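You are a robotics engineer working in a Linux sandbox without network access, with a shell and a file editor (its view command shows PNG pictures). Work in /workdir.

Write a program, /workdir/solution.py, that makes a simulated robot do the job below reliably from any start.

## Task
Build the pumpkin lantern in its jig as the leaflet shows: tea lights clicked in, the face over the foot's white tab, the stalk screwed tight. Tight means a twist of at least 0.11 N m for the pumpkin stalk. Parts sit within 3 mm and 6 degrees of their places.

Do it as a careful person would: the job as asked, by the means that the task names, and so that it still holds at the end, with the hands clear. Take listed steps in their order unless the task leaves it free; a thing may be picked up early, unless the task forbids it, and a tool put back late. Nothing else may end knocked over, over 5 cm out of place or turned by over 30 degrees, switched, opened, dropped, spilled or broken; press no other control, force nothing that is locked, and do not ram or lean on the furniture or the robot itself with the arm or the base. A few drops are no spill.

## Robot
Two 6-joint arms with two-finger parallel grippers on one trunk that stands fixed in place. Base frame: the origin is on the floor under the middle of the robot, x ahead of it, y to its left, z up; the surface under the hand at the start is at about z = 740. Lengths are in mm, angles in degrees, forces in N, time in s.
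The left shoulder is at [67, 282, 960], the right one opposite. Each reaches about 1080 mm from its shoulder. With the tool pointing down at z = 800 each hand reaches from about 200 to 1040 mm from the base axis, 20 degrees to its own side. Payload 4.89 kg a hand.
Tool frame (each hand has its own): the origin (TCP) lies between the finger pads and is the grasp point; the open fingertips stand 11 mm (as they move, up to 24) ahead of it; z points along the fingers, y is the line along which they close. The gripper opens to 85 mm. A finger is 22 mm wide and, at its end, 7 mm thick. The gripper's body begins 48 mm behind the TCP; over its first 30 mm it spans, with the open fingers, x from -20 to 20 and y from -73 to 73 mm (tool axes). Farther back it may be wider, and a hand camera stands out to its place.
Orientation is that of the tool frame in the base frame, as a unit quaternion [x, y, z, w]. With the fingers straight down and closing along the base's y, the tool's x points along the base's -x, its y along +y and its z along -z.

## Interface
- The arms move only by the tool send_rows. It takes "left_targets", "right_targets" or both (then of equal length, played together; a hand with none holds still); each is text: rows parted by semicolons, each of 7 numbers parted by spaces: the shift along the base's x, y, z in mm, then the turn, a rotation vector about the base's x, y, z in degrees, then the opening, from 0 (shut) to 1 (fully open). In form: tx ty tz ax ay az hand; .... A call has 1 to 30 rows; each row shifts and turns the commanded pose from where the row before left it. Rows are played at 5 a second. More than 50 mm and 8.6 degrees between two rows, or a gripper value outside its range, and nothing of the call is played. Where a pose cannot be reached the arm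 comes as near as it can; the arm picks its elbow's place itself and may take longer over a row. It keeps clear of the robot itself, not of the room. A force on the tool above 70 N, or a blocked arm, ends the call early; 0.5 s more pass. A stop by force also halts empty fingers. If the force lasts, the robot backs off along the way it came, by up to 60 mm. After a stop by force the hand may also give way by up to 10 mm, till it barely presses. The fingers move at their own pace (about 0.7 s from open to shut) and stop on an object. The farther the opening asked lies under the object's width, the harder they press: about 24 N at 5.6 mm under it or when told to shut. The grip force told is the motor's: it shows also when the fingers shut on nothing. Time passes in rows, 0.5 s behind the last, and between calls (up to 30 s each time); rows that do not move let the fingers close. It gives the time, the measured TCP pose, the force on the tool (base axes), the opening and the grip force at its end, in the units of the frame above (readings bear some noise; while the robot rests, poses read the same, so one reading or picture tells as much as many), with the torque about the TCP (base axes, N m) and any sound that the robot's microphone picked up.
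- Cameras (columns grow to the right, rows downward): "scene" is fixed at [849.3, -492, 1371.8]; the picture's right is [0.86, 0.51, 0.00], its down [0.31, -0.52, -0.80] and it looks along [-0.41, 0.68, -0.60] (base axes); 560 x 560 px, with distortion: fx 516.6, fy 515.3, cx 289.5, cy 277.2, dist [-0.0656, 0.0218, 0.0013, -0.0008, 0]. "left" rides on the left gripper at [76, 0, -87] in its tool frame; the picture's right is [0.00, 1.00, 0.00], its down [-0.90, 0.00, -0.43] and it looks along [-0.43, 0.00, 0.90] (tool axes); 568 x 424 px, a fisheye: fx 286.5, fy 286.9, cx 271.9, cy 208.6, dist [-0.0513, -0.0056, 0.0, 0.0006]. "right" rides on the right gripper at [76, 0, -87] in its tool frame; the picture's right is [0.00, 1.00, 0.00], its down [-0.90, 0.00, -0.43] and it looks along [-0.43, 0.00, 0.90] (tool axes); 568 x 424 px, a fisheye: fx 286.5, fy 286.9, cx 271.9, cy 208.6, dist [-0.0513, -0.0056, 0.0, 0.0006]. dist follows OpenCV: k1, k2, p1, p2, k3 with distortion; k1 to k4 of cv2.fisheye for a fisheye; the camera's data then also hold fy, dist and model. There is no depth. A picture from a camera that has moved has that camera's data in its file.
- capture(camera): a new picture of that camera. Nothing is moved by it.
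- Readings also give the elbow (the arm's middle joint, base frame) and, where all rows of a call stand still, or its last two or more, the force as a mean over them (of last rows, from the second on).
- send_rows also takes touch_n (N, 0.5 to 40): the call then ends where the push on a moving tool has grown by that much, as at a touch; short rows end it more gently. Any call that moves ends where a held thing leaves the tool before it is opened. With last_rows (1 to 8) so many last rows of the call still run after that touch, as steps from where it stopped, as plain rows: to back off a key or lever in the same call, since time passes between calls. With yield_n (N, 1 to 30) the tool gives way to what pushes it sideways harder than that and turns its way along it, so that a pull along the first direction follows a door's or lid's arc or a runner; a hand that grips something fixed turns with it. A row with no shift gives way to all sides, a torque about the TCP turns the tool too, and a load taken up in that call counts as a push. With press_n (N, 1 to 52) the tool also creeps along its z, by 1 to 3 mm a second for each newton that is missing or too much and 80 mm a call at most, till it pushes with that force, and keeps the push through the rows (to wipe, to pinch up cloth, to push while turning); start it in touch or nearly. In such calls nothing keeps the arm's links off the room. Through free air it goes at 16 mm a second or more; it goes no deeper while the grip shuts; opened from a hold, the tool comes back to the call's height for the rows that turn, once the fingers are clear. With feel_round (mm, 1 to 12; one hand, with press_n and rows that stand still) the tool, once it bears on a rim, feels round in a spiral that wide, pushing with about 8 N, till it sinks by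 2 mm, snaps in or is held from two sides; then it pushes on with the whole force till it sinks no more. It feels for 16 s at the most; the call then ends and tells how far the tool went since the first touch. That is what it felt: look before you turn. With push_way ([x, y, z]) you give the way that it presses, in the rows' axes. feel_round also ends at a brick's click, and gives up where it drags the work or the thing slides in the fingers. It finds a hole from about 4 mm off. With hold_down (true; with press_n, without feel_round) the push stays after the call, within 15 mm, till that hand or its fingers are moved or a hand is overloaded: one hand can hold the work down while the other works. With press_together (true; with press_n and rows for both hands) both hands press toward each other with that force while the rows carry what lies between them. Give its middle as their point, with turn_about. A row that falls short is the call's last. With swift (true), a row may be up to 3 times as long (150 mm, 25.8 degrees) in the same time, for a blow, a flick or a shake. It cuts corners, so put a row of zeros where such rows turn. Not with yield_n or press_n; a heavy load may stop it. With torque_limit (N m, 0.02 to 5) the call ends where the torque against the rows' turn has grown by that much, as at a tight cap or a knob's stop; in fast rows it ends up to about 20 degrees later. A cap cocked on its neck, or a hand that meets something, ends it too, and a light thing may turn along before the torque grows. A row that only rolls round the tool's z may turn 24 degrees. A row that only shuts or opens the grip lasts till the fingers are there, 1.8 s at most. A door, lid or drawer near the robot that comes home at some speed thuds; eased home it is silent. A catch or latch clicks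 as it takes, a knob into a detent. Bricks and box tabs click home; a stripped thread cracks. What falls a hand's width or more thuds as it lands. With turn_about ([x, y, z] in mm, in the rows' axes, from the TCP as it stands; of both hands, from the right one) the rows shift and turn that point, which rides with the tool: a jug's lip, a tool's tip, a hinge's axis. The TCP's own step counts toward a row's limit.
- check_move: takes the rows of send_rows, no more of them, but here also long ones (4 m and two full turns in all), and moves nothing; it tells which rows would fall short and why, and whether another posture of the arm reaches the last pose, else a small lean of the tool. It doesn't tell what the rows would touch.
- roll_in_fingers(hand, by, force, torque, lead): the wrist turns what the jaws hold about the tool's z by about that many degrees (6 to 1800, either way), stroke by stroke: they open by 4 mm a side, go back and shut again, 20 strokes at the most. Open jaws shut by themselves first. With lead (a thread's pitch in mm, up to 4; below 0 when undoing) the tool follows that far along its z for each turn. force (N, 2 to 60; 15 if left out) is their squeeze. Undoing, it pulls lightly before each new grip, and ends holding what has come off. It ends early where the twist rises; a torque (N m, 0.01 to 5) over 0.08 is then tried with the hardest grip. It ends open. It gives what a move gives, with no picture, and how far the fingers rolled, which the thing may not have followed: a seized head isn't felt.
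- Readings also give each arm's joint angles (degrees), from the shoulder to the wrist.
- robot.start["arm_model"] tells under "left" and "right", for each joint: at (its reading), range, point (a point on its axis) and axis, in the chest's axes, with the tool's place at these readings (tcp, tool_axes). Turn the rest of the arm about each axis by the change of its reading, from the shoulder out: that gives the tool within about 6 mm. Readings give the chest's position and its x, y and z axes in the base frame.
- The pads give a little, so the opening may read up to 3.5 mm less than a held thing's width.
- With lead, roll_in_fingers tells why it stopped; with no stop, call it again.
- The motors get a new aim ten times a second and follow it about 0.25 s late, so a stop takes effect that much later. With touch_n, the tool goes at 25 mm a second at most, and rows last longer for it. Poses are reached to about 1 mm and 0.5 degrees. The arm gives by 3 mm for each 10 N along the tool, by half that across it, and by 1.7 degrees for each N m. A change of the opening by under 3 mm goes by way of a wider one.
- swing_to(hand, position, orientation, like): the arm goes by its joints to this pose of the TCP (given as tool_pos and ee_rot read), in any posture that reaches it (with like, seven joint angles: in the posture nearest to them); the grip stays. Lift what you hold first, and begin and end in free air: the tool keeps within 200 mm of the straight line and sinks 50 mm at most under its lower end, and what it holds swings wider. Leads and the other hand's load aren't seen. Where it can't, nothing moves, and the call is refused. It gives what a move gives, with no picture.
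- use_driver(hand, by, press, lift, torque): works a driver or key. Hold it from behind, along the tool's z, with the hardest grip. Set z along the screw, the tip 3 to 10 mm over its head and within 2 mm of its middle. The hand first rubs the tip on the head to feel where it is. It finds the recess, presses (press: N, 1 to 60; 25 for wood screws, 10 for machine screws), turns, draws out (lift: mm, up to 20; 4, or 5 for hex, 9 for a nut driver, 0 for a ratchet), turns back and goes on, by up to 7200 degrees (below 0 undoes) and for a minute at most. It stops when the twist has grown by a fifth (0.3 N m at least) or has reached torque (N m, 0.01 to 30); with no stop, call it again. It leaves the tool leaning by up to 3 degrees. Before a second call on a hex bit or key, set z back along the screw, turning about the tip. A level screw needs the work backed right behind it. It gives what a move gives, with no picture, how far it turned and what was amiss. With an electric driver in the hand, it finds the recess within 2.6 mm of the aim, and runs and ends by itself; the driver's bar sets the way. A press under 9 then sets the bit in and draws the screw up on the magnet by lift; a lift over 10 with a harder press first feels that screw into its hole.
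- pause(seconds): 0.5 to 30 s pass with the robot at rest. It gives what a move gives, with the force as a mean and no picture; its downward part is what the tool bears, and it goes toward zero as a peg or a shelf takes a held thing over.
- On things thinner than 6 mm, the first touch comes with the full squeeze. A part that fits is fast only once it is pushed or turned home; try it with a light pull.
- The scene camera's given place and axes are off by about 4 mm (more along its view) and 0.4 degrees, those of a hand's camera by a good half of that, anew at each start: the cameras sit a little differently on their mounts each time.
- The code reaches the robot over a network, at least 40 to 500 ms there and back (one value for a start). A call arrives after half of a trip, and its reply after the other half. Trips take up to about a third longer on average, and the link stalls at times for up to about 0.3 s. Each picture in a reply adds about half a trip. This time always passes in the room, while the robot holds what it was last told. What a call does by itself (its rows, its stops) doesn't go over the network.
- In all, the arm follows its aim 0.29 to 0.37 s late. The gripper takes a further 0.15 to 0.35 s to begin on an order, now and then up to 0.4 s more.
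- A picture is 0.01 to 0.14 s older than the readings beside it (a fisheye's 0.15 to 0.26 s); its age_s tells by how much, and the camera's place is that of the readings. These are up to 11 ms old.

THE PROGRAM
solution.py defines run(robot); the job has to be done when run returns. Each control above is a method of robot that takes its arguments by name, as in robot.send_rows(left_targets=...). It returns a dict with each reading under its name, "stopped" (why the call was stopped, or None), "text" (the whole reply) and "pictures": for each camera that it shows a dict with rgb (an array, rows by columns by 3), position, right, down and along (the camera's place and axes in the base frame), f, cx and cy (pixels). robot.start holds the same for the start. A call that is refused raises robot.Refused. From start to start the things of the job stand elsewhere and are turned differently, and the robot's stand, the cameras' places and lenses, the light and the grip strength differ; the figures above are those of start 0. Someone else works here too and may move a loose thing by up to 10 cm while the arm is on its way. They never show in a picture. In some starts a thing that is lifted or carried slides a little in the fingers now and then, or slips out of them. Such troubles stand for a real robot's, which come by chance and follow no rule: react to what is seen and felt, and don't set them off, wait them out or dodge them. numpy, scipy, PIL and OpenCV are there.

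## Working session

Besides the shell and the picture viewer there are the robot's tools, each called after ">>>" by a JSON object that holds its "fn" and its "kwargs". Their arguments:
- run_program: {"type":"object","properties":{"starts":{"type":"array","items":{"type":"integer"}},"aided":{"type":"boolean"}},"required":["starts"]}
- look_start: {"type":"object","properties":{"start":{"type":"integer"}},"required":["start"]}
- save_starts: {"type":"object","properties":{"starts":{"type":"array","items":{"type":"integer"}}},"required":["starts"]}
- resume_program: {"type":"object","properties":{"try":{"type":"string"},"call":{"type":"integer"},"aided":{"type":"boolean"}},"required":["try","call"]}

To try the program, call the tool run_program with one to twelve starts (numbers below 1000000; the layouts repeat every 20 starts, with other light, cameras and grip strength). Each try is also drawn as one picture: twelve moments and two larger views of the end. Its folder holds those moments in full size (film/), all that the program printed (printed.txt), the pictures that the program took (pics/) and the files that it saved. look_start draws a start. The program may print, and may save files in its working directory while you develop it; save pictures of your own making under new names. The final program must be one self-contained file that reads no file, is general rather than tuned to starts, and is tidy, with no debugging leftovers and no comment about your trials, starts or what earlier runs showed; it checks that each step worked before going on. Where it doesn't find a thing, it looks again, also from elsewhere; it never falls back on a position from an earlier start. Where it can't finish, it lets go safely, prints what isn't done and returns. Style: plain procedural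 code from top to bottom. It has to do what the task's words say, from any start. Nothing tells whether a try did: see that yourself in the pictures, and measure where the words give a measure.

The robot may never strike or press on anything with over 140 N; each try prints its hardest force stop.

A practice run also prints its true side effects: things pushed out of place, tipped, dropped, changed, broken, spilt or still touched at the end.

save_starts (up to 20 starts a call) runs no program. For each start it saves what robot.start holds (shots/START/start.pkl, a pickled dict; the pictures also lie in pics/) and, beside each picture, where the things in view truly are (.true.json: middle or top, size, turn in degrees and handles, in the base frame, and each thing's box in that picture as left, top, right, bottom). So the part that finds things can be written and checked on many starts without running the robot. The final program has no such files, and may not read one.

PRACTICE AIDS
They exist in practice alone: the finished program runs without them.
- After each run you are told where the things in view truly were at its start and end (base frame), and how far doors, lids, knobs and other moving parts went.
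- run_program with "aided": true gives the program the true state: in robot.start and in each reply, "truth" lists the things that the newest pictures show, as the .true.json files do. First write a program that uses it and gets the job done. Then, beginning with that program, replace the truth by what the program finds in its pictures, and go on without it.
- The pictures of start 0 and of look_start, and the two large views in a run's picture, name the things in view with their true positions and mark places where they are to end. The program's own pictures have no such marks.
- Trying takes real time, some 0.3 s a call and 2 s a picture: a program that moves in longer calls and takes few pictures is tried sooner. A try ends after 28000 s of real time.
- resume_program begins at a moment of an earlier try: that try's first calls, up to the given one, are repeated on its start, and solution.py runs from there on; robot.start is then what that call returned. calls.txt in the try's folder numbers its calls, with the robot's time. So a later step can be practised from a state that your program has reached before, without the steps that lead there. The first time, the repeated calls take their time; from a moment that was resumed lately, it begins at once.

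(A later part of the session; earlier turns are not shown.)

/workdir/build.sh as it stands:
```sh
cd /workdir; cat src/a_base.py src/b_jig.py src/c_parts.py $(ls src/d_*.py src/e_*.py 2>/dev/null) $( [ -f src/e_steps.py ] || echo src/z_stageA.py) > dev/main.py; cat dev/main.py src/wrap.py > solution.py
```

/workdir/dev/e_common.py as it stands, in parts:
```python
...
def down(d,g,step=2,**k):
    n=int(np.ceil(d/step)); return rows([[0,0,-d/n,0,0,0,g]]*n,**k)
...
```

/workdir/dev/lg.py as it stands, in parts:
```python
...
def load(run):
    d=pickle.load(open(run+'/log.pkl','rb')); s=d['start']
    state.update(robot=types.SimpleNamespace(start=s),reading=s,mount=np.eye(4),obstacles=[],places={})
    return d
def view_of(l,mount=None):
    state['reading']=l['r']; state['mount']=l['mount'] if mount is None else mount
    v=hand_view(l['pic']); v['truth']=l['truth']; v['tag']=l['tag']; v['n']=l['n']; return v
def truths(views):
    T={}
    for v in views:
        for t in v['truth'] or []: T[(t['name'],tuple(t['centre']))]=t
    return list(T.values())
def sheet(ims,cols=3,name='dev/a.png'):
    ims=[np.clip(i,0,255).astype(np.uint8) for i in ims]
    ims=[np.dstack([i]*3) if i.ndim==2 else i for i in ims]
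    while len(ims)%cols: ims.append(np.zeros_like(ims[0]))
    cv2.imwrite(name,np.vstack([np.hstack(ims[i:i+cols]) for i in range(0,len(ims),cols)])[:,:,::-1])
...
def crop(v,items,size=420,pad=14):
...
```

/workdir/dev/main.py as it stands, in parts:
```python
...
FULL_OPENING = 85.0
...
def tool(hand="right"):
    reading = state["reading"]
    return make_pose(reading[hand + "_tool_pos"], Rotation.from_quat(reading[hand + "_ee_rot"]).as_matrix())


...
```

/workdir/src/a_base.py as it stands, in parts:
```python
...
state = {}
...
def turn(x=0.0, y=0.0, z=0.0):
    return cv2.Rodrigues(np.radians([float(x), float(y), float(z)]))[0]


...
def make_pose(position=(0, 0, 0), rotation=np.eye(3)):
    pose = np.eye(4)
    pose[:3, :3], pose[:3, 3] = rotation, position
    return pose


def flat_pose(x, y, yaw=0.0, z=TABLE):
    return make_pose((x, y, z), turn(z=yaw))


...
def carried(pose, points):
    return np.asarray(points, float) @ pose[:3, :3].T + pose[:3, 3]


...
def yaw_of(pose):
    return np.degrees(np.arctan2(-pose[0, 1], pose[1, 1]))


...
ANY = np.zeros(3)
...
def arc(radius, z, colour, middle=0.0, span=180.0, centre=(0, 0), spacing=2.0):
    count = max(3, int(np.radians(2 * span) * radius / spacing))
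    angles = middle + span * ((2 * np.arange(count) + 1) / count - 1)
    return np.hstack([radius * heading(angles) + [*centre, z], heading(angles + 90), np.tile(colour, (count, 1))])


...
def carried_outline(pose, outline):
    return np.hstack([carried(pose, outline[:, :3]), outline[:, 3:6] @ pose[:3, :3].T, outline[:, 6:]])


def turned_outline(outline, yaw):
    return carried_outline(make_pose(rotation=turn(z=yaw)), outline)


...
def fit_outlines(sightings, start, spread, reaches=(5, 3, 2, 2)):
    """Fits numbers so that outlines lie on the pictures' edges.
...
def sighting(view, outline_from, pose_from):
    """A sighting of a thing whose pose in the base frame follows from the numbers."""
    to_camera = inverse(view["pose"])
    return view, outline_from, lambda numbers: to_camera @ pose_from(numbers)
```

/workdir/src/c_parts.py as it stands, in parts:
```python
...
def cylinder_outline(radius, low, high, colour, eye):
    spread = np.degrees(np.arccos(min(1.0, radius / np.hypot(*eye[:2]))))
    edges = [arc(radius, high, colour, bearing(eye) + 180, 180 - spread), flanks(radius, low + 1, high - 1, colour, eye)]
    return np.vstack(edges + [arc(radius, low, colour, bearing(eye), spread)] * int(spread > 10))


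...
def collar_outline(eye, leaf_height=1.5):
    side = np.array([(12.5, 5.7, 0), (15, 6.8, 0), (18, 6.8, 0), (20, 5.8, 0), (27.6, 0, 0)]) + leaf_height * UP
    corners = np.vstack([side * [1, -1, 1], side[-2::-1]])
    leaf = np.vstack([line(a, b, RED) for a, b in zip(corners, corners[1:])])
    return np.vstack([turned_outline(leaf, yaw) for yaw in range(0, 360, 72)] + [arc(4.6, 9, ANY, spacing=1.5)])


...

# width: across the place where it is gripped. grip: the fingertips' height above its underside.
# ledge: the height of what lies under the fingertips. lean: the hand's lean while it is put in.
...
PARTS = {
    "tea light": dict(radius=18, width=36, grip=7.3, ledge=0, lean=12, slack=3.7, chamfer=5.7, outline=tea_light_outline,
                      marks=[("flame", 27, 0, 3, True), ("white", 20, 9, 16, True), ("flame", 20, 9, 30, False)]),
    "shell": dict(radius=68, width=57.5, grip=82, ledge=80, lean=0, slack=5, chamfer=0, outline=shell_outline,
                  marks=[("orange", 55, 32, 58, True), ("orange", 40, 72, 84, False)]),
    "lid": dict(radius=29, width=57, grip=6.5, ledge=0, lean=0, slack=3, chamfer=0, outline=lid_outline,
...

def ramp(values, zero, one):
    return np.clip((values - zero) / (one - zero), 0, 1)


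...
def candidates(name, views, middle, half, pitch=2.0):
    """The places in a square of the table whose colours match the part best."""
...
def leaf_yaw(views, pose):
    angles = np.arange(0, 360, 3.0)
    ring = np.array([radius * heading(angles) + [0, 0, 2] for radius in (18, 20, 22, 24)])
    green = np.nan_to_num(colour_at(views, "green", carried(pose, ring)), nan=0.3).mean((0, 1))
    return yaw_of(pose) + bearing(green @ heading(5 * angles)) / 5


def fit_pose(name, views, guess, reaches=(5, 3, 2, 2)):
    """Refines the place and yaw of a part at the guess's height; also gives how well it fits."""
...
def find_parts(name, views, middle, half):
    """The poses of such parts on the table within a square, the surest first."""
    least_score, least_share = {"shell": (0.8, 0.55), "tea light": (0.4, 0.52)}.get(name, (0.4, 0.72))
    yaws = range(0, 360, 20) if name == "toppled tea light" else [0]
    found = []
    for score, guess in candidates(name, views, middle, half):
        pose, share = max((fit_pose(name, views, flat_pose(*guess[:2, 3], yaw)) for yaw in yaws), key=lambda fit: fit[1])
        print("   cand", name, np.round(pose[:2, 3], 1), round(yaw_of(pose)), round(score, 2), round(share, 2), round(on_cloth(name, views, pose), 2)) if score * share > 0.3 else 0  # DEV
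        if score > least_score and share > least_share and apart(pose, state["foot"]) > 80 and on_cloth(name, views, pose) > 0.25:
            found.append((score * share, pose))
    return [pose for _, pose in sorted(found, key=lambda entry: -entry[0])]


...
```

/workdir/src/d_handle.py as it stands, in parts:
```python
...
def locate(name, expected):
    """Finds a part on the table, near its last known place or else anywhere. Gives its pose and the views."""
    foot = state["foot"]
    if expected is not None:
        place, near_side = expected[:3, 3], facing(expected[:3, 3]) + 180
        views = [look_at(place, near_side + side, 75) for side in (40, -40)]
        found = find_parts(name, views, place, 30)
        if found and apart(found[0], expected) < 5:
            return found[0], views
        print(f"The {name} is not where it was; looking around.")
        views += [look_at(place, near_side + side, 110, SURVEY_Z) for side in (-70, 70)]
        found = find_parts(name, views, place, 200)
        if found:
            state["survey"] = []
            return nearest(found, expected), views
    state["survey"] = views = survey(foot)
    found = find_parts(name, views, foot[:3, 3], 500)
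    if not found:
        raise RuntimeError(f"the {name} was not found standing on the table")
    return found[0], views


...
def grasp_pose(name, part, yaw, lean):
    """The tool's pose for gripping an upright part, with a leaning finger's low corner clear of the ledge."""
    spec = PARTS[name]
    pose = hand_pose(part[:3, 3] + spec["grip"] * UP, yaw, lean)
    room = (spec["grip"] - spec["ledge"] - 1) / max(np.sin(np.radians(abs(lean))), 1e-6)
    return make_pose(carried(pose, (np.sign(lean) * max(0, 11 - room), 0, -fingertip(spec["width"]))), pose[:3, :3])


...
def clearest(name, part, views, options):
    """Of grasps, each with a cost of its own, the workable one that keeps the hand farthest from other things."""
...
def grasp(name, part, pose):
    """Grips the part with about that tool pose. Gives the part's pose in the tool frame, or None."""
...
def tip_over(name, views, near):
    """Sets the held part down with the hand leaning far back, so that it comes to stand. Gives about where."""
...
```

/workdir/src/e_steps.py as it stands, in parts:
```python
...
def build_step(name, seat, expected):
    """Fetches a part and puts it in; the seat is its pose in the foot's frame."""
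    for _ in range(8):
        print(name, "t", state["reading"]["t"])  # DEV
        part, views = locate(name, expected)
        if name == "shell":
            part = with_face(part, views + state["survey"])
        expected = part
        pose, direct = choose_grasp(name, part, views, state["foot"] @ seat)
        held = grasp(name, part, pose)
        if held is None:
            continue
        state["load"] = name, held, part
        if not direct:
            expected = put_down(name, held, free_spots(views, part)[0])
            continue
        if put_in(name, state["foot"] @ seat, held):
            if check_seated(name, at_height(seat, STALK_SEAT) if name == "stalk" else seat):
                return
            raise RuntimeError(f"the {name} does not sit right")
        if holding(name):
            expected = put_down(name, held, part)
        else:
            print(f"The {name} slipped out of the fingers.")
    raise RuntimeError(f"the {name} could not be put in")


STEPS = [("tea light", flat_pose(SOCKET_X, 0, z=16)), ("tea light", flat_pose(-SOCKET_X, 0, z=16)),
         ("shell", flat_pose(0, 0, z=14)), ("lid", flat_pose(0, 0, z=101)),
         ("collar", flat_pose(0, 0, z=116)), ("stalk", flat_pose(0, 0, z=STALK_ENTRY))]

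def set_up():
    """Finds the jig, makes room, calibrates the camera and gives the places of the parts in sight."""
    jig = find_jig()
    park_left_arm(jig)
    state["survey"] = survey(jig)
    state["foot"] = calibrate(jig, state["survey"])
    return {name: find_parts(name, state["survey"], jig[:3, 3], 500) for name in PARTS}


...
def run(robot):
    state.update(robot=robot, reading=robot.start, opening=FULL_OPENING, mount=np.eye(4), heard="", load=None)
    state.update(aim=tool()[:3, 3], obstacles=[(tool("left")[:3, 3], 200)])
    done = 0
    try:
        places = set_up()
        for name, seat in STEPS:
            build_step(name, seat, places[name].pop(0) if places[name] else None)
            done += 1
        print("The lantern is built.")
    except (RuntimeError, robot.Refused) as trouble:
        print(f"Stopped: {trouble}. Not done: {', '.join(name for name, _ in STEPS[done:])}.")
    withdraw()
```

```bash
cd /workdir && diff runs/031_start0/solution.py solution.py | head -80; python3 - <<'E'
import sys; sys.path.insert(0,'dev')
from lg import *
for r in ('0','8','14','3'):
    d=load('runs/031_start'+r)
    V=[view_of(l) for l in d['log'][-3:]]
    print(r,[(t['name'],t['centre'],t['tilt'],t['yaw']) for t in truths(V) if t['name'] in ('pumpkin lid','leaf collar')])
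E
tail -12 runs/031_start0/moves.txt | cut -c1-260; cat runs/031_start0/printed.txt | head -40
```

```text
386a387,390
> def carried_outline(pose, outline):
>     return np.hstack([carried(pose, outline[:, :3]), outline[:, 3:6] @ pose[:3, :3].T, outline[:, 6:]])
> 
> 
388c392
<     return np.hstack([outline[:, :3] @ turn(z=yaw).T, outline[:, 3:6] @ turn(z=yaw).T, outline[:, 6:]])
---
>     return carried_outline(make_pose(rotation=turn(z=yaw)), outline)
623,624c627,628
< def collar_outline(eye):
<     side = np.array([(12.5, 5.7, 1.5), (15, 6.8, 1.5), (18, 6.8, 1.5), (20, 5.8, 1.5), (27.6, 0, 1.5)])
---
> def collar_outline(eye, leaf_height=1.5):
>     side = np.array([(12.5, 5.7, 0), (15, 6.8, 0), (18, 6.8, 0), (20, 5.8, 0), (27.6, 0, 0)]) + leaf_height * UP
633a638,653
> def toppled_light_outline(eye):
>     """A tea light on its side, with the flame over the origin and pointing along -x."""
>     pose = make_pose((26.5, 0, 18), turn(y=-90))
>     eye = carried(inverse(pose), eye)
>     ends = [arc(18, z, ANY, bearing(eye), 80) for z in (0, 20)]
>     return carried_outline(pose, np.vstack(ends + [flanks(18, 1, 19, ANY, eye), flanks(4, 22, 32, BLUE, eye)]))
> 
> 
> def toppled_lid_outline(eye):
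>     return np.vstack([cylinder_outline(29, 0, 10, ANY, eye), arc(25, 15, ANY, bearing(eye), 120), arc(4.5, 15, ANY, spacing=1)])
> 
> 
> def toppled_collar_outline(eye):
>     return collar_outline(eye, leaf_height=7.5)
> 
> 
651a672,682
> # A part that has slipped may lie on its side or upside down; its frame then stands upright on the table.
> # grasps: where and at which yaws the hand can take it. release: the TCP's height when it is stood up.
> PARTS |= {
>     "toppled tea light": dict(radius=32, width=36, grip=11, ledge=0, lean=-28, release=22, outline=toppled_light_outline,
>                               grasps=[(14.5, 0, 0)], marks=[("flame", 18, 0, 3, True), ("flame", 18, 13, 30, False)]),
>     "toppled lid": dict(radius=29, width=57, grip=2, ledge=0, lean=-44, release=27, outline=toppled_lid_outline,
>                         grasps=[(0, 0, yaw) for yaw in range(0, 360, 10)], marks=PARTS["lid"]["marks"]),
>     "toppled collar": dict(radius=28, width=47, grip=2, ledge=0, lean=-44, release=25, outline=toppled_collar_outline,
>                            grasps=[(0, 0, yaw) for yaw in range(18, 360, 36)], marks=PARTS["collar"]["marks"]),
> }
> 
712,713c743,744
< def fit_upright(name, views, guess, reaches=(5, 3, 2, 2)):
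<     """Refines the pose of a part that stands upright at the guess's height; also gives how well it fits."""
---
> def fit_pose(name, views, guess, reaches=(5, 3, 2, 2)):
>     """Refines the place and yaw of a part at the guess's height; also gives how well it fits."""
717c748
<     yaw = leaf_yaw(views, guess) if name == "collar" else yaw_of(guess)
---
>     yaw = leaf_yaw(views, guess) if name.endswith("collar") else yaw_of(guess)
719c750
<     numbers, share = fit_outlines(sightings, [*guess[:2, 3], yaw], (4, 4, 4 if name == "collar" else 1e-3), reaches)
---
>     numbers, share = fit_outlines(sightings, [*guess[:2, 3], yaw], (4, 4, 4 if name in ("collar", "toppled collar", "toppled tea light") else 1e-3), reaches)
725c756,759
<     return np.nan_to_num(np.fmax.reduce(colour_at(views, "cloth", points)), nan=0.0)
---
>     seen = np.nan_to_num(np.fmax.reduce(colour_at(views, "cloth", points)), nan=0.0)
>     for light in state["places"].get("tea light", []):  # these look too much like the cloth
>         seen *= np.linalg.norm(points - light[:3, 3] - 15 * UP, axis=-1) > 28
>     return seen
734c768
<     """The poses of such parts standing on the table within a square, the surest first."""
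---
>     """The poses of such parts on the table within a square, the surest first."""
735a770
>     yaws = range(0, 360, 20) if name == "toppled tea light" else [0]
738,739c773,774
<         pose, share = fit_upright(name, views, guess)
<         print("   cand", name, np.round(pose[:2, 3], 1), round(score, 2), round(share, 2), round(on_cloth(name, views, pose), 2)) if score * share > 0.3 else 0  # DEV
---
>         pose, share = max((fit_pose(name, views, flat_pose(*guess[:2, 3], yaw)) for yaw in yaws), key=lambda fit: fit[1])
>         print("   cand", name, np.round(pose[:2, 3], 1), round(yaw_of(pose)), round(score, 2), round(share, 2), round(on_cloth(name, views, pose), 2)) if score * share > 0.3 else 0  # DEV
894c929
<     seen, share = fit_upright(name, [look()], part, (8, 5, 3, 2, 2))
---
0 [('pumpkin lid', [691.0, 8.0, 747.0], 180, -100.0), ('leaf collar', [584.0, -50.0, 744.0], 0, 114.0), ('leaf collar', [583.0, -50.0, 745.0], 0, 114.0)]
8 [('pumpkin lid', [405.0, -380.0, 747.0], 180, -150.0), ('leaf collar', [295.0, -286.0, 744.0], 0, 77.0), ('leaf collar', [295.0, -286.0, 745.0], 0, 77.0)]
14 [('pumpkin lid', [463.0, -15.0, 747.0], 180, 44.0), ('leaf collar', [700.0, -73.0, 744.0], 0, -125.0), ('leaf collar', [700.0, -73.0, 745.0], 0, -125.0)]
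3 [('pumpkin lid', [291.0, 23.0, 748.0], 0, -103.0), ('leaf collar', [501.0, -175.0, 744.0], 180, -82.0)]
140 send_rows {'right_targets': (2, '0.000 0.000 0.000 0.000 0.000 0.000 0.000')} 
    t 295.3 [578.2, -45.9, 767.9] F [-0.2, -0.1, -0.5] T [0.02, 0.01, 0.02] w 21.1 23.2 q7 88.7  
142 send_rows {'right_targets': (19, '0.000 0.000 29.517 0.000 0.000 0.000 0.000')} 
    t 300.6 [615.8, -151.3, 945.6] F [-0.3, 0.3, -0.3] T [0.03, -0.01, 0.04] w 21.1 23.9 q7 -16.8  
143 send_rows {'right_targets': (2, '-0.243 -0.258 -0.390 -0.443 -0.119 0.093 0.000')} 
    t 301.8 [616.3, -152.0, 944.7] F [-0.2, 0.0, -0.4] T [0.0, -0.03, -0.02] w 21.1 23.9 q7 -16.7  
144 send_rows {'right_targets': (10, '0.306 -0.106 0.195 0.000 0.000 0.000 0.000')} 
    t 304.7 [614.2, -151.5, 944.2] F [-0.1, 0.1, -0.2] T [0.04, -0.01, -0.03] w 21.1 23.7 q7 -6.3  
145 send_rows {'right_targets': (6, '0.159 -0.026 -25.896 -0.069 -0.061 -0.034 0.000')} 
    t 306.7 [616.0, -152.0, 815.9] F [0.6, -0.4, 0.5] T [0.0, -0.04, 0.03] w 21.1 24.0 q7 -5.9  
146 send_rows {'right_targets': (11, '-0.037 0.020 -3.759 0.008 0.007 -0.021 0.000'), 'touch_n': 3} 
    t 308.9 [615.5, -151.1, 795.8] F [-0.1, -0.1, 2.6] T [-0.01, 0.03, -0.01] w 21.1 24.1 q7 -5.6 stopped in row 7 (right hand): the force on the tool changed by as much as was asked; the commanded pose now lies on the row's line, as far along as the tool got 
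tea light spot [ 612. -148.] 30  | lid spot [688.  14.] -90  | RuntimeError('the collar could not be set down')
wall 395 cpu 17 sim 309 calls 146 pics 37
```

```bash
cd /workdir && cat runs/0{13,14,16,20,23,29,31}_*/out.txt | grep -E "cand (lid|collar)" | python3 -c "
import sys,re,collections
H=collections.defaultdict(list)
for l in sys.stdin:
    n=l.split()[1]; v=l.split(']')[1].split(); H[n].append((float(v[-2]),float(v[-3]),float(v[-1])))
for n in H:
    s=sorted(H[n]); print(n,len(s),[x for x in s if 0.6<x[0]<0.93])
"
```

```text
Traceback (most recent call last):
  File "<string>", line 5, in <module>
    n=l.split()[1]; v=l.split(']')[1].split(); H[n].append((float(v[-2]),float(v[-3]),float(v[-1])))
                                                                               ~^^^^
IndexError: list index out of range
```

```bash
cd /workdir && cat runs/0{13,14,16,20,23,29,31}_*/out.txt | grep -E "cand (lid|collar)" | python3 -c "
import sys,re,collections
H=collections.defaultdict(list)
for l in sys.stdin:
    n=l.split()[1]; v=l.split(']')[1].split()
    if len(v)>=3: H[n].append((float(v[-2]),float(v[-3]),float(v[-1])))
for n in H:
    s=sorted(H[n]); print(n,len(s),[x for x in s if 0.6<x[0]<0.93])
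"
```

```text
lid 132 []
collar 146 [(0.63, 0.97, 0.09), (0.64, 0.96, 0.05), (0.66, 0.97, 0.06), (0.67, 0.98, 1.0), (0.69, 0.96, 1.0)]
```

```bash
cd /workdir && python3 - <<'E'
import re
def sub(path, old, new, count=1):
    s=open(path).read(); assert s.count(old)>=1, (path, old); open(path,'w').write(s.replace(old,new) if count==0 else s.replace(old,new,count))
a,c,d,e='src/a_base.py','src/c_parts.py','src/d_handle.py','src/e_steps.py'
sub(a,'''def carried_outline(pose, outline):
    return np.hstack([carried(pose, outline[:, :3]), outline[:, 3:6] @ pose[:3, :3].T, outline[:, 6:]])


def turned_outline(outline, yaw):
    return carried_outline(make_pose(rotation=turn(z=yaw)), outline)
''','''def turned_outline(outline, yaw):
    return np.hstack([outline[:, :3] @ turn(z=yaw).T, outline[:, 3:6] @ turn(z=yaw).T, outline[:, 6:]])
''')
s=open(c).read()
i=s.index('def toppled_light_outline'); j=s.index('# width: across')
s=s[:i]+'''def upturned_lid_outline(eye):
    return np.vstack([cylinder_outline(29, 0, 10, ANY, eye), arc(4.5, 15, ANY, spacing=1)])


def upturned_collar_outline(eye):
    return collar_outline(eye, leaf_height=7.5)


'''+s[j:]
i=s.index('# A part that has slipped may lie'); j=s.index('def ramp(')
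s=s[:i]+'''# A flat part that has slipped may lie upside down. lean: the hand's lean when it takes it up.
# yaws: those at which the hand can take it. release: the TCP's height when it stands it on its edge.
PARTS |= {
    "upturned lid": dict(radius=29, width=57, grip=2, ledge=0, lean=-44, yaws=range(0, 360, 10), release=27,
                         outline=upturned_lid_outline, marks=PARTS["lid"]["marks"]),
    "upturned collar": dict(radius=28, width=47, grip=2, ledge=0, lean=-44, yaws=range(18, 360, 36), release=25,
                            outline=upturned_collar_outline, marks=PARTS["collar"]["marks"]),
}
TIPPING_LEAN = 62.0


'''+s[j:]
open(c,'w').write(s)
sub(c,'''    yaw = leaf_yaw(views, guess) if name.endswith("collar") else yaw_of(guess)
    sightings = [sighting(view, PARTS[name]["outline"], pose_from) for view in views]
    numbers, share = fit_outlines(sightings, [*guess[:2, 3], yaw], (4, 4, 4 if name in ("collar", "toppled collar", "toppled tea light") else 1e-3), reaches)
''','''    yaw, yaw_spread = (leaf_yaw(views, guess), 4) if name.endswith("collar") else (yaw_of(guess), 1e-3)
    sightings = [sighting(view, PARTS[name]["outline"], pose_from) for view in views]
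    numbers, share = fit_outlines(sightings, [*guess[:2, 3], yaw], (4, 4, yaw_spread), reaches)
''')
sub(c,'''    least_score, least_share = {"shell": (0.8, 0.55), "tea light": (0.4, 0.52)}.get(name, (0.4, 0.72))
    yaws = range(0, 360, 20) if name == "toppled tea light" else [0]
    found = []
    for score, guess in candidates(name, views, middle, half):
        pose, share = max((fit_pose(name, views, flat_pose(*guess[:2, 3], yaw)) for yaw in yaws), key=lambda fit: fit[1])
''','''    least_score = 0.8 if name == "shell" else 0.4
    least_share = {"tea light": 0.52, "shell": 0.55, "lid": 0.84, "collar": 0.84}.get(name, 0.72)
    found = []
    for score, guess in candidates(name, views, middle, half):
        pose, share = fit_pose(name, views, guess)
''')
sub(d,'''    """Finds a part on the table, near its last known place or else anywhere. Gives its pose and the views."""''',
      '''    """Finds an upright part, near its last known place or else anywhere. Gives its pose or None, and the views."""''')
sub(d,'''    if not found:
        raise RuntimeError(f"the {name} was not found standing on the table")
    return found[0], views
''','''    return found[0] if found else None, views
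''')
s=open(d).read().rstrip('\n')
s+='''


def stand_up(name, views):
    """Turns over a part that lies upside down. Gives where it is then expected, or None."""
    upturned = "upturned " + name
    found = find_parts(upturned, views, state["foot"][:3, 3], 500) if upturned in PARTS else []
    if not found:
        raise RuntimeError(f"the {name} was not found standing on the table")
    print(f"The {name} lies upside down; turning it over.")
    part, spec = found[0], PARTS[upturned]
    grasps = [(grasp_pose(upturned, part, yaw_of(part) + yaw, spec["lean"]), 0) for yaw in spec["yaws"]]
    held = grasp(upturned, part, clearest(upturned, part, views, grasps)[0])
    if held is None:
        return None
    state["load"] = upturned, held, part
    return tip_over(upturned, views, part)


'''
open(d,'w').write(s)
sub(e,'''        part, views = locate(name, expected)
        if name == "shell":''','''        part, views = locate(name, expected)
        if part is None:
            expected = stand_up(name, views)
            continue
        if name == "shell":''')
sub(e,'''    return {name: find_parts(name, state["survey"], jig[:3, 3], 500) for name in PARTS}
''','''    state["places"] = {name: find_parts(name, state["survey"], jig[:3, 3], 500) for name in dict(STEPS)}
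''')
sub(e,'calibrates the camera and gives the places of the parts in sight','calibrates the camera and notes the places of the parts in sight')
sub(e,'''heard="", load=None)
''','''heard="", load=None, places={})
''')
sub(e,'''        places = set_up()
        for name, seat in STEPS:
            build_step(name, seat, places[name].pop(0) if places[name] else None)
''','''        set_up()
        for name, seat in STEPS:
            places = state["places"][name]
            build_step(name, seat, places.pop(0) if places else None)
''')
E
sh final.sh; tail -75 runs/031_start0/solution.py | head -40
```

```text
unused label_outline eye
unused pads_outline eye
unused shell_outline eye
unused collar_outline eye
never used set()
0
1273 solution.py
        move(above(tool(), SURVEY_Z))
    except (RuntimeError, state["robot"].Refused) as trouble:
        print(f"The hand could not be cleared: {trouble}.")


def run(robot):
    state.update(robot=robot, reading=robot.start, opening=FULL_OPENING, mount=np.eye(4), heard="", load=None)
    state.update(aim=tool()[:3, 3], obstacles=[(tool("left")[:3, 3], 200)])
    done = 0
    try:
        places = set_up()
        for name, seat in STEPS:
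            build_step(name, seat, places[name].pop(0) if places[name] else None)
            done += 1
        print("The lantern is built.")
    except (RuntimeError, robot.Refused) as trouble:
        print(f"Stopped: {trouble}. Not done: {', '.join(name for name, _ in STEPS[done:])}.")
    withdraw()

TIPPING_LEAN = 62
def run(robot):
    state.update(robot=robot, reading=robot.start, opening=FULL_OPENING, mount=np.eye(4), heard="", load=None)
    state.update(aim=tool()[:3, 3], obstacles=[(tool("left")[:3, 3], 200)])
    places = set_up()
    for name, lean, grip, release in (("tea light", -28, 8, 26), ("lid", -44, 6, 32), ("collar", -44, 3.5, 30)):
        PARTS[name].update(grip=grip, release=release)
        part, views = locate(name, places[name][0])
        pose, cost = clearest(name, part, views, [(grasp_pose(name, part, yaw, lean), 0) for yaw in range(0, 360, 10)])
        held = grasp(name, part, pose)
        if held is None:
            print("no grasp", name); continue
        spot = tip_over(name, views + state["survey"], part)
        print(name, "spot", spot[:2, 3].round(), round(yaw_of(spot)), state["heard"])
        state["survey"] = survey(state["foot"])
        for side in (40, -40):
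            look_at(spot[:3, 3], facing(spot[:3, 3]) + 180 + side, 75)


# ---- development wrapper
import pickle as _pickle, time as _time, traceback as _tb
```

```bash
cd /workdir && cat > dev/x_flip.py <<'E'


def run(robot):
    state.update(robot=robot, reading=robot.start, opening=FULL_OPENING, mount=np.eye(4), heard="", load=None, places={})
    state.update(aim=tool()[:3, 3], obstacles=[(tool("left")[:3, 3], 200)])
    set_up()
    for name, lean, grip, release in (("collar", -44, 3.5, 27), ("lid", -44, 6, 32)):
        old = dict(PARTS[name])
        PARTS[name].update(grip=grip, release=release)
        part, views = locate(name, state["places"][name][0])
        pose, cost = clearest(name, part, views, [(grasp_pose(name, part, yaw, lean), 0) for yaw in range(0, 360, 10)])
        held = grasp(name, part, pose)
        if held is None:
            print("no grasp", name); PARTS[name] = old; continue
        expected = tip_over(name, views + state["survey"], part)
        PARTS[name] = old
        for k in range(4):
            print(name, "t", state["reading"]["t"])
            part, views = locate(name, expected)
            if part is not None:
                print(name, "upright after", k)
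                break
            expected = stand_up(name, views)
E
sh build.sh; cat dev/main.py dev/x_flip.py src/wrap.py > solution.py
```

```text
(no output)
```

>>> {"fn": "run_program", "kwargs": {"starts": [0,3,8,14,16,5], "aided": true}}

```text
start 0: the program ran to its end; ended at 525 s after 255 calls; force stops 0; side effects: none; picture: runs/032_start0/film.png
truly, at the start (base frame, mm): pumpkin shell middle [463.0, 272.0, 786.0], turned -10.0 degrees; pumpkin lid middle [428.0, 84.0, 748.0], turned 122.0 degrees; leaf collar middle [584.0, -50.0, 744.0], turned 114.0 degrees; tea light middle [662.0, -89.0, 759.0], turned -173.0 degrees; tea light middle [716.0, -33.0, 759.0], turned 58.0 degrees; pumpkin stalk middle [485.0, 3.0, 756.0], turned -135.0 degrees; ball of twine middle [522.0, 418.0, 776.0], turned -46.0 degrees; ghost middle [813.0, -233.0, 778.0], turned -45.0 degrees; lantern foot middle [588.0, 143.0, 811.0], turned -45.0 degrees; house side middle [866.0, -180.0, 779.0], turned -45.0 degrees; leaflet middle [792.0, 275.0, 873.0], turned -49.0 degrees; door gable middle [919.0, -127.0, 811.0], turned -45.0 degrees; slotted block middle [866.0, -180.0, 748.0], turned -45.0 degrees
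truly, at the end (base frame, mm): pumpkin shell middle [463.0, 272.0, 786.0], turned -10.0 degrees; pumpkin lid middle [682.0, -174.0, 748.0], turned -101.0 degrees; leaf collar middle [601.0, -146.0, 744.0], turned 176.0 degrees; tea light middle [662.0, -89.0, 759.0], turned -173.0 degrees; tea light middle [716.0, -33.0, 759.0], turned 58.0 degrees; pumpkin stalk middle [485.0, 3.0, 756.0], turned -135.0 degrees; ghost middle [813.0, -233.0, 778.0], turned -45.0 degrees; house side middle [866.0, -180.0, 779.0], turned -45.0 degrees; door gable middle [919.0, -127.0, 811.0], turned -45.0 degrees; slotted block middle [866.0, -180.0, 748.0], turned -45.0 degrees; house roof middle [916.0, -407.0, 789.0], turned -45.0 degrees
e collar lies upside down; turning it over. | The collar lies upside down; turning it over. | The collar lies upside down; turning it over. | The lid is not where it was; looking around. | The lid lies upside down; turning it over. | The lid is not where it was; looking around. | lid upright after 1
wall 625 cpu 28 sim 525 calls 255 pics 68

start 3: the program ran to its end; ended at 474 s after 250 calls; force stops 0; side effects: none; picture: runs/032_start3/film.png
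truly, at the start (base frame, mm): pumpkin shell middle [520.0, 265.0, 786.0], turned -55.0 degrees; pumpkin lid middle [291.0, 23.0, 748.0], turned -103.0 degrees; leaf collar middle [497.0, -71.0, 744.0], turned -97.0 degrees; tea light middle [355.0, 141.0, 759.0], turned -40.0 degrees; tea light middle [503.0, -217.0, 759.0], turned -22.0 degrees; pumpkin stalk middle [425.0, -46.0, 756.0], turned -89.0 degrees; door gable middle [560.0, -340.0, 811.0], turned -90.0 degrees; ball of twine middle [649.0, 318.0, 776.0], turned -97.0 degrees; house side middle [485.0, -340.0, 779.0], turned -90.0 degrees; lantern foot middle [517.0, 85.0, 811.0], turned -90.0 degrees; slotted block middle [485.0, -340.0, 748.0], turned -90.0 degrees; ghost middle [410.0, -340.0, 778.0], turned -90.0 degrees; leaflet middle [844.0, 36.0, 873.0], turned -98.0 degrees
truly, at the end (base frame, mm): 
e collar lies upside down; turning it over. | The collar lies upside down; turning it over. | The collar lies upside down; turning it over. | The lid is not where it was; looking around. | The lid lies upside down; turning it over. | The lid is not where it was; looking around. | lid upright after 1
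wall 552 cpu 25 sim 474 calls 250 pics 68

start 8: the program ran to its end; ended at 617 s after 327 calls; force stops 0; side effects: lantern lid is still touched; picture: runs/032_start8/film.png
truly, at the start (base frame, mm): pumpkin shell middle [424.0, -120.0, 786.0], turned -88.0 degrees; pumpkin lid middle [272.0, -155.0, 748.0], turned 67.0 degrees; leaf collar middle [295.0, -286.0, 744.0], turned 77.0 degrees; tea light middle [324.0, -378.0, 759.0], turned 107.0 degrees; tea light middle [470.0, -538.0, 759.0], turned 83.0 degrees; pumpkin stalk middle [547.0, -477.0, 756.0], turned 131.0 degrees; ball of twine middle [626.0, -54.0, 776.0], turned -86.0 degrees; door gable middle [510.0, -690.0, 811.0], turned -90.0 degrees; house side middle [435.0, -690.0, 779.0], turned -90.0 degrees; ghost middle [360.0, -690.0, 778.0], turned -90.0 degrees; slotted block middle [435.0, -690.0, 748.0], turned -90.0 degrees; lantern foot middle [467.0, -265.0, 811.0], turned -90.0 degrees; leaflet middle [729.0, -352.0, 873.0], turned -85.0 degrees; garden base middle [480.0, -885.0, 748.0], turned -90.0 degrees; house roof middle [310.0, -885.0, 789.0], turned -90.0 degrees
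truly, at the end (base frame, mm): pumpkin shell middle [439.0, -118.0, 786.0], turned -87.0 degrees; pumpkin lid middle [295.0, -48.0, 786.0], turned 103.0 degrees; leaf collar middle [557.0, -380.0, 744.0], turned 45.0 degrees; tea light middle [324.0, -378.0, 759.0], turned 107.0 degrees; tea light middle [470.0, -538.0, 759.0], turned 83.0 degrees; pumpkin stalk middle [547.0, -477.0, 756.0], turned 131.0 degrees; lantern foot middle [467.0, -265.0, 811.0], turned -90.0 degrees; ball of twine middle [626.0, -54.0, 776.0], turned -86.0 degrees
turning it over. | The lid is not where it was; looking around. | The lid lies upside down; turning it over. | The lid lies upside down; turning it over. | The lid lies upside down; turning it over. | The lid lies upside down; turning it over. | RuntimeError('the upturned lid could not be set down')
wall 718 cpu 33 sim 617 calls 327 pics 88

start 14: the program ran to its end; ended at 506 s after 259 calls; force stops 0; side effects: none; picture: runs/032_start14/film.png
truly, at the start (base frame, mm): pumpkin shell middle [480.0, 164.0, 786.0], turned -177.0 degrees; pumpkin lid middle [364.0, 57.0, 748.0], turned -68.0 degrees; leaf collar middle [700.0, -73.0, 744.0], turned -125.0 degrees; tea light middle [595.0, -114.0, 759.0], turned -152.0 degrees; tea light middle [394.0, -27.0, 759.0], turned 18.0 degrees; pumpkin stalk middle [857.0, -117.0, 756.0], turned -73.0 degrees; ball of twine middle [582.0, 317.0, 776.0], turned -44.0 degrees; lantern foot middle [624.0, 37.0, 811.0], turned -45.0 degrees; ball of twine middle [343.0, 598.0, 1067.0], turned -85.0 degrees; ghost middle [849.0, -339.0, 778.0], turned -45.0 degrees; house side middle [902.0, -286.0, 779.0], turned -45.0 degrees; door gable middle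 [955.0, -233.0, 811.0], turned -45.0 degrees; slotted block middle [902.0, -286.0, 748.0], turned -45.0 degrees
truly, at the end (base frame, mm): pumpkin shell middle [480.0, 164.0, 786.0], turned -177.0 degrees; pumpkin lid middle [723.0, -69.0, 748.0], turned 157.0 degrees; leaf collar middle [572.0, -189.0, 744.0], turned 27.0 degrees; tea light middle [595.0, -114.0, 759.0], turned -152.0 degrees; tea light middle [394.0, -27.0, 759.0], turned 18.0 degrees; pumpkin stalk middle [857.0, -117.0, 756.0], turned -73.0 degrees; lantern foot middle [624.0, 37.0, 811.0], turned -45.0 degrees; door gable middle [955.0, -233.0, 811.0], turned -45.0 degrees; house side middle [902.0, -286.0, 779.0], turned -45.0 degrees; leaflet middle [862.0, 180.0, 873.0], turned -55.0 degrees; ghost middle [849.0, -339.0, 778.0], turned -45.0 degrees; slotted block middle [902.0, -286.0, 748.0], turned -45.0 degrees
e collar lies upside down; turning it over. | The collar lies upside down; turning it over. | The collar lies upside down; turning it over. | The lid is not where it was; looking around. | The lid lies upside down; turning it over. | The lid is not where it was; looking around. | lid upright after 1
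wall 585 cpu 27 sim 506 calls 259 pics 68

start 16: the program ran to its end; ended at 475 s after 252 calls; force stops 0; side effects: none; picture: runs/032_start16/film.png
truly, at the start (base frame, mm): pumpkin shell middle [422.0, 172.0, 786.0], turned -154.0 degrees; pumpkin lid middle [434.0, -66.0, 748.0], turned -142.0 degrees; leaf collar middle [861.0, 5.0, 744.0], turned 37.0 degrees; tea light middle [755.0, -196.0, 759.0], turned 38.0 degrees; tea light middle [548.0, -82.0, 759.0], turned -9.0 degrees; pumpkin stalk middle [648.0, -46.0, 756.0], turned -172.0 degrees; ball of twine middle [521.0, 317.0, 776.0], turned -23.0 degrees; ghost middle [813.0, -304.0, 778.0], turned -45.0 degrees; lantern foot middle [588.0, 72.0, 811.0], turned -45.0 degrees; house side middle [866.0, -251.0, 779.0], turned -45.0 degrees; door gable middle [919.0, -198.0, 811.0], turned -45.0 degrees; slotted block middle [866.0, -251.0, 748.0], turned -45.0 degrees
truly, at the end (base frame, mm): pumpkin shell middle [422.0, 172.0, 786.0], turned -154.0 degrees; pumpkin lid middle [640.0, -262.0, 748.0], turned 39.0 degrees; leaf collar middle [550.0, -197.0, 744.0], turned 180.0 degrees; tea light middle [755.0, -196.0, 759.0], turned 38.0 degrees; tea light middle [548.0, -82.0, 759.0], turned -9.0 degrees; pumpkin stalk middle [648.0, -46.0, 756.0], turned -172.0 degrees; ghost middle [813.0, -304.0, 778.0], turned -45.0 degrees; house side middle [866.0, -251.0, 779.0], turned -45.0 degrees; slotted block middle [866.0, -251.0, 748.0], turned -45.0 degrees; door gable middle [919.0, -198.0, 811.0], turned -45.0 degrees; house roof middle [916.0, -477.0, 789.0], turned -45.0 degrees
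e collar lies upside down; turning it over. | The collar lies upside down; turning it over. | The collar lies upside down; turning it over. | The lid is not where it was; looking around. | The lid lies upside down; turning it over. | The lid is not where it was; looking around. | lid upright after 1
wall 580 cpu 27 sim 474 calls 252 pics 68

start 5: the program ran to its end; ended at 509 s after 267 calls; force stops 0; side effects: none; picture: runs/032_start5/film.png
truly, at the start (base frame, mm): pumpkin shell middle [540.0, -30.0, 786.0], turned 130.0 degrees; pumpkin lid middle [374.0, 182.0, 748.0], turned 49.0 degrees; leaf collar middle [800.0, -113.0, 744.0], turned 153.0 degrees; tea light middle [504.0, 183.0, 759.0], turned -153.0 degrees; tea light middle [707.0, -39.0, 759.0], turned -141.0 degrees; pumpkin stalk middle [795.0, 105.0, 756.0], turned 86.0 degrees; ball of twine middle [529.0, 327.0, 776.0], turned -56.0 degrees; ghost middle [849.0, -269.0, 778.0], turned -45.0 degrees; house side middle [902.0, -216.0, 779.0], turned -45.0 degrees; lantern foot middle [624.0, 107.0, 811.0], turned -45.0 degrees; slotted block middle [902.0, -216.0, 748.0], turned -45.0 degrees; door gable middle [955.0, -163.0, 811.0], turned -45.0 degrees; house roof middle [951.0, -442.0, 789.0], turned -45.0 degrees
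truly, at the end (base frame, mm): pumpkin shell middle [540.0, -30.0, 786.0], turned 130.0 degrees; pumpkin lid middle [357.0, 75.0, 748.0], turned -162.0 degrees; leaf collar middle [632.0, -93.0, 744.0], turned -26.0 degrees; tea light middle [504.0, 183.0, 759.0], turned -153.0 degrees; tea light middle [707.0, -39.0, 759.0], turned -141.0 degrees; pumpkin stalk middle [795.0, 105.0, 756.0], turned 86.0 degrees; lantern foot middle [624.0, 107.0, 811.0], turned -45.0 degrees; ball of twine middle [529.0, 327.0, 776.0], turned -56.0 degrees
e collar lies upside down; turning it over. | The collar lies upside down; turning it over. | The collar lies upside down; turning it over. | The lid is not where it was; looking around. | The lid lies upside down; turning it over. | The lid is not where it was; looking around. | lid upright after 1
wall 609 cpu 28 sim 509 calls 267 pics 68
```

```bash
cd /workdir && for r in 0 3 8; do echo == $r; sed -n '/grasp collar/,$p' runs/032_start$r/out.txt | grep -v "cand \(tea\|stalk\|shell\)" | cut -c1-120| head -70; done
```

```text
== 0
   grasp collar cost 0.33 yaw 140 direct True
   hover [585.11 -51.49] 0.49
   gripped [ 1.46  0.02 -1.43] 0.49 w 22.1 [14.27  0.   25.07]
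collar t 119.7
   cand collar [ 604.6 -145.2] 32 0.88 0.69 0.84
The collar is not where it was; looking around.
   cand collar [ 604.5 -145.1] 33 0.91 0.64 1.0
   cand collar [ 603.5 -147.1] 33 0.96 0.63 1.0
   cand upturned collar [ 603.8 -145.7] 33 0.96 0.82 1.0
The collar lies upside down; turning it over.
   grasp upturned collar cost 0.0 yaw -93 direct True
   hover [ 603.86 -144.03] 0.35
collar t 186.8
   cand collar [ 603.4 -147.2] 33 0.96 0.61 1.0
   cand upturned collar [ 603.9 -145.7] 33 0.96 0.8 1.0
The collar lies upside down; turning it over.
   grasp upturned collar cost 0.0 yaw -93 direct True
   hover [ 603.71 -143.96] 0.34
collar t 239.6
   cand collar [ 603.4 -147. ] 33 0.96 0.62 1.0
   cand upturned collar [ 604.  -145.7] 33 0.96 0.83 1.0
The collar lies upside down; turning it over.
   grasp upturned collar cost 0.0 yaw -93 direct True
   hover [ 603.88 -144.01] 0.29
collar t 291.5
   cand collar [ 603.4 -147.3] 33 0.96 0.61 1.0
   cand upturned collar [ 603.9 -145.6] 33 0.96 0.81 1.0
The collar lies upside down; turning it over.
   grasp upturned collar cost 0.0 yaw -93 direct True
   hover [ 603.91 -143.41] 0.38
   cand lid [428.2  84.3] 0 0.51 0.94 0.94
   grasp lid cost 3.0 yaw -70 direct True
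   hover [427.81  83.28] 0.88
   gripped [-3.45 -0.27  3.34] 0.9 w 56.2 [ 4.44 -0.21 27.02]
lid t 400.1
   cand lid [568.7 -69.3] 0 0.9 0.7 0.96
The lid is not where it was; looking around.
   cand lid [568.9 -69.2] 0 0.88 0.68 1.0
   cand lid [569.9 -67.4] 0 0.97 0.63 1.0
   cand upturned lid [569.3 -68.4] 0 0.97 0.95 1.0
   cand upturned lid [795.2 217.4] 0 0.88 0.36 0.53
The lid lies upside down; turning it over.
   grasp upturned lid cost 0.0 yaw 140 direct True
   hover [569.39 -68.92] 0.54
   gripped [-1.48  0.07  1.43] 0.62 w 57.0 [ 9.75  0.05 22.14]
lid t 504.3
   cand lid [ 682.2 -174.2] 0 0.93 1.0 0.9
The lid is not where it was; looking around.
   cand lid [ 682.2 -174.1] 0 0.94 1.0 1.0
lid upright after 1
== 3
   grasp collar cost 0.0 yaw 50 direct True
   hover [497.66 -68.24] 0.52
   gripped [ 2.08 -0.05 -2.02] 0.47 w 22.1 [15.25 -0.04 25.75]
collar t 111.4
   cand collar [593.2 -37.6] 34 0.94 0.67 0.97
The collar is not where it was; looking around.
   cand collar [593.3 -37.9] 35 0.94 0.65 0.97
   cand collar [593.2 -38.4] 34 0.96 0.63 0.97
   cand upturned collar [592.6 -38.5] 34 0.96 0.81 0.97
The collar lies upside down; turning it over.
   grasp upturned collar cost 0.0 yaw 52 direct True
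   hover [591.31 -39.69] 0.31
collar t 175.0
   cand collar [593.3 -38.3] 34 0.96 0.65 0.97
   cand upturned collar [592.6 -38.5] 34 0.96 0.82 0.97
The collar lies upside down; turning it over.
   grasp upturned collar cost 0.0 yaw 52 direct True
   hover [591.25 -39.64] 0.34
collar t 220.0
   cand collar [593.3 -38.2] 34 0.95 0.62 0.97
   cand upturned collar [592.8 -38.4] 34 0.95 0.84 0.97
The collar lies upside down; turning it over.
   grasp upturned collar cost 0.0 yaw 52 direct True
   hover [590.98 -40.07] 0.33
collar t 264.8
   cand collar [593.4 -38.1] 34 0.96 0.64 0.97
   cand upturned collar [592.7 -38.5] 34 0.96 0.82 0.97
The collar lies upside down; turning it over.
   grasp upturned collar cost 0.0 yaw 52 direct True
   hover [591.11 -39.65] 0.31
   cand lid [291.4  24. ] 0 1.0 0.94 0.83
   grasp lid cost 0.98 yaw 140 direct True
   hover [290.43  23.87] 0.9
   gripped [-2.92 -0.08  2.8 ] 0.92 w 57.8 [ 5.34 -0.11 27.05]
lid t 361.4
   cand lid [ 336.4 -126.3] 0 0.98 0.66 0.86
The lid is not where it was; looking around.
   cand lid [ 336.4 -126.2] 0 0.97 0.64 1.0
   cand lid [ 338.5 -124.9] 0 0.97 0.68 1.0
   cand upturned lid [ 337.4 -125.5] 0 0.97 0.97 1.0
The lid lies upside down; turning it over.
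   grasp upturned lid cost 0.0 yaw 130 direct True
   hover [ 337.13 -126.06] 0.5
   gripped [-0.93  0.33  0.91] 0.63 w 57.1 [10.13  0.39 21.28]
lid t 455.9
   cand lid [ 448.8 -126. ] 0 1.0 0.98 0.9
The lid is not where it was; looking around.
   cand lid [ 448.8 -126. ] 0 0.99 0.98 1.0
lid upright after 1
== 8
   grasp collar cost 0.3 yaw 130 direct True
   hover [ 294.78 -288.6 ] 0.54
   gripped [ 1.54  0.22 -1.46] 0.54 w 21.8 [13.79  0.26 24.98]
collar t 124.0
The collar is not where it was; looking around.
   cand collar [ 554.7 -382. ] -27 0.93 0.63 0.95
   cand collar [ 556.2 -382.2] -27 0.95 0.68 0.96
   cand upturned collar [ 555.3 -382.5] -28 0.95 0.83 0.96
The collar lies upside down; turning it over.
   grasp upturned collar cost 0.0 yaw 26 direct True
   hover [ 553.34 -382.55] 0.33
collar t 185.6
   cand collar [ 556.3 -382.4] -27 0.95 0.68 0.96
   cand upturned collar [ 555.3 -382.7] -28 0.95 0.82 0.96
The collar lies upside down; turning it over.
   grasp upturned collar cost 0.0 yaw 26 direct True
   hover [ 553.41 -382.31] 0.35
collar t 229.4
   cand collar [ 556.  -382.3] -27 0.95 0.68 0.96
   cand upturned collar [ 554.9 -382.5] -27 0.95 0.84 0.96
The collar lies upside down; turning it over.
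   grasp upturned collar cost 0.0 yaw 27 direct True
   hover [ 552.98 -382.33] 0.34
collar t 273.4
   cand collar [ 555.9 -382. ] -27 0.95 0.67 0.96
   cand upturned collar [ 554.9 -382.2] -27 0.95 0.84 0.96
The collar lies upside down; turning it over.
   grasp upturned collar cost 0.0 yaw 27 direct True
   hover [ 553.28 -382.56] 0.36
   cand lid [ 271.8 -155.8] 0 1.0 0.99 1.0
   grasp lid cost 2.1 yaw 120 direct True
   hover [ 271.57 -155.57] 0.86
   gripped [-4.3  -0.42  4.11] 0.88 w 57.3 [ 3.03 -0.57 28.08]
lid t 369.3
   cand lid [250.8 -44.6] 0 0.99 0.72 0.95
The lid is not where it was; looking around.
   cand lid [250.9 -44.5] 0 0.98 0.69 0.95
   cand lid [252.7 -46.1] 0 0.98 0.78 0.96
   cand lid [ 704.4 -412.5] 0 0.95 0.33 0.39
   cand lid [ 696.7 -517. ] 0 0.77 0.4 0.43
   cand upturned lid [251.5 -44.1] 0 0.98 0.99 0.95
   cand upturned lid [ 707.1 -411.9] 0 0.95 0.32 0.39
The lid lies upside down; turning it over.
   grasp upturned lid cost 3.12 yaw 140 direct True
   hover [251.3  -44.09] 0.5
lid t 437.8
   cand lid [252.6 -45.6] 0 0.97 0.75 0.96
   cand lid [ 703.8 -412.5] 0 0.95 0.32 0.42
   cand lid [ 696.3 -517.5] 0 0.78 0.39 0.42
   cand upturned lid [251.3 -43.7] 0 0.97 1.0 0.96
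   cand upturned lid [ 705.1 -415.4] 0 0.95 0.33 0.43
The lid lies upside down; turning it over.
   grasp upturned lid cost 3.0 yaw 140 direct True
   hover [251.47 -43.89] 0.5
lid t 490.9
   cand lid [252.6 -46.3] 0 0.97 0.78 0.96
   cand lid [ 703.3 -411.8] 0 0.95 0.32 0.47
   cand lid [ 696.5 -517. ] 0 0.77 0.39 0.46
   cand upturned lid [251.3 -44.2] 0 0.97 0.99 0.95
The lid lies upside down; turning it over.
   grasp upturned lid cost 3.0 yaw 140 direct True
   hover [251.33 -44.01] 0.51
lid t 544.7
   cand lid [252.6 -46. ] 0 0.97 0.75 0.96
   cand lid [ 703.8 -414.7] 0 0.95 0.32 0.45
   cand lid [ 696.6 -517. ] 0 0.77 0.39 0.46
   cand upturned lid [251.4 -44. ] 0 0.97 0.99 0.96
The lid lies upside down; turning it over.
   grasp upturned lid cost 3.0 yaw 140 direct True
   hover [251.38 -43.74] 0.52
```

```bash
cd /workdir && cat > dev/t34.py <<'E'
from lg import *
ims=[]
for r in ('0','3','8'):
    d=load('runs/032_start'+r); L=d['log']
    I=[i for i,l in enumerate(L) if l['tag'].startswith('grasp/stand_up')]
    for i in (I[0],I[0]-1,I[-1]):
        v=view_of(L[i]); 
        nm='leaf collar' if i!=I[-1] else 'pumpkin lid'
        T=[t for t in truths([view_of(l) for l in L[i-7:i+1]]) if t['name']==nm]
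        if not T: continue
        t=T[-1]; k='upturned collar' if nm[0]=='l' else 'upturned lid'
        P,s=fit_pose(k,[v],flat_pose(*t['centre'][:2]))
        print(r,i,t['centre'],t['tilt'],P[:2,3].round(1),s)
        ims.append(crop(v,[(PARTS[k]['outline'],P)]))
sheet(ims)
E
OMP_NUM_THREADS=1 python3 -c "import sys; sys.path.insert(0,'dev'); exec(open('dev/t34.py').read())"; grep -n "stopped" runs/032_start8/moves.txt | cut -c1-200 | tail; tail -14 runs/032_start8/moves.txt | cut -c1-220
```

```text
0 22 [601.0, -146.0, 744.0] 180 [ 602.  -145.3] 0.2808988764044944
0 21 [601.0, -146.0, 744.0] 180 [ 603.6 -145.5] 0.9213483146067416
0 63 [569.0, -69.0, 748.0] 180 [567.8 -67.7] 0.6213592233009708
8 22 [557.0, -380.0, 744.0] 180 [ 553.6 -382.3] 0.47191011235955055
8 21 [557.0, -380.0, 744.0] 180 [ 555.6 -382.3] 0.9438202247191011
8 87 [251.0, -44.0, 747.0] 180 [250.2 -43. ] 0.6699029126213593
72:    t 120.8 [614.8, -397.9, 786.2] F [0.1, -0.6, -0.4] T [0.04, 0.04, -0.02] w 21.8 31.4 q7 36.8 stopped in row 9 (right hand): the force on the tool changed by as much as was asked; the commanded 
274:    t 365.9 [241.4, -45.5, 777.0] F [-0.2, 0.0, -1.2] T [-0.01, 0.0, -0.02] w 56.7 30.5 q7 9.5 stopped in row 3 (right hand): the force on the tool changed by as much as was asked; the commanded p
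334:    t 437.8 [256.1, -49.2, 799.2] F [-0.3, 0.2, 1.5] T [-0.05, -0.05, -0.03] w 74.0 0.0 q7 -127.2 stopped in row 2 (right hand): the force on the tool changed by as much as was asked; the commande
376:    t 490.9 [256.7, -48.0, 798.7] F [-1.7, -0.8, 0.2] T [-0.08, -0.09, -0.02] w 73.7 0.0 q7 -127.0 stopped in row 2 (right hand): the force on the tool changed by as much as was asked; the command
420:    t 544.7 [256.4, -49.2, 799.1] F [-0.9, 0.0, 1.0] T [-0.13, -0.19, -0.05] w 73.8 0.0 q7 -128.4 stopped in row 2 (right hand): the force on the tool changed by as much as was asked; the commande
478:    t 617.4 [311.1, -43.9, 788.5] F [0.1, -0.2, -0.4] T [-0.01, -0.03, 0.03] w 57.6 31.2 q7 7.5 stopped in row 8 (right hand): the force on the tool changed by as much as was asked; the commanded 
320 send_rows {'right_targets': (2, '0.054 0.322 0.190 -0.232 -0.039 0.059 0.871')} 
    t 601.0 [256.6, -48.5, 762.5] F [-0.2, 0.2, 0.2] T [-0.02, 0.01, -0.05] w 74.0 0.1 q7 -128.2  
321 send_rows {'right_targets': (2, '0.000 0.000 0.000 0.000 0.000 0.000 0.000')} 
    t 603.2 [256.5, -48.6, 762.6] F [-0.2, 0.1, -0.7] T [-0.01, -0.01, -0.04] w 57.6 31.7 q7 -128.2  
323 send_rows {'right_targets': (25, '0.000 0.000 26.057 0.000 0.000 0.000 0.000')} 
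    t 609.4 [310.8, -42.5, 945.6] F [-0.6, 0.1, -0.5] T [0.02, -0.02, -0.01] w 57.6 31.8 q7 24.0  
324 send_rows {'right_targets': (2, '0.412 -0.980 -0.390 -0.030 0.227 -0.174 0.000')} 
    t 610.5 [311.7, -43.8, 945.8] F [0.5, -0.1, 0.2] T [0.03, 0.05, 0.0] w 57.6 32.0 q7 24.0  
325 send_rows {'right_targets': (10, '0.093 0.073 0.280 0.000 0.000 0.000 0.000')} 
    t 613.2 [312.2, -44.2, 945.9] F [-0.1, 0.1, 0.0] T [0.03, -0.01, -0.02] w 57.6 31.7 q7 7.5  
326 send_rows {'right_targets': (6, '-0.100 0.025 -26.717 -0.017 -0.008 -0.018 0.000')} 
    t 615.1 [311.4, -45.5, 810.9] F [0.5, 0.5, 0.4] T [0.0, -0.02, 0.01] w 57.6 31.2 q7 7.5  
327 send_rows {'right_targets': (11, '0.002 0.097 -3.629 -0.016 0.005 -0.020 0.000'), 'touch_n': 3} 
    t 617.4 [311.1, -43.9, 788.5] F [0.1, -0.2, -0.4] T [-0.01, -0.03, 0.03] w 57.6 31.2 q7 7.5 stopped in row 8 (right hand): the force on the tool changed by as much as was asked; the commanded pose now lies on the row
```

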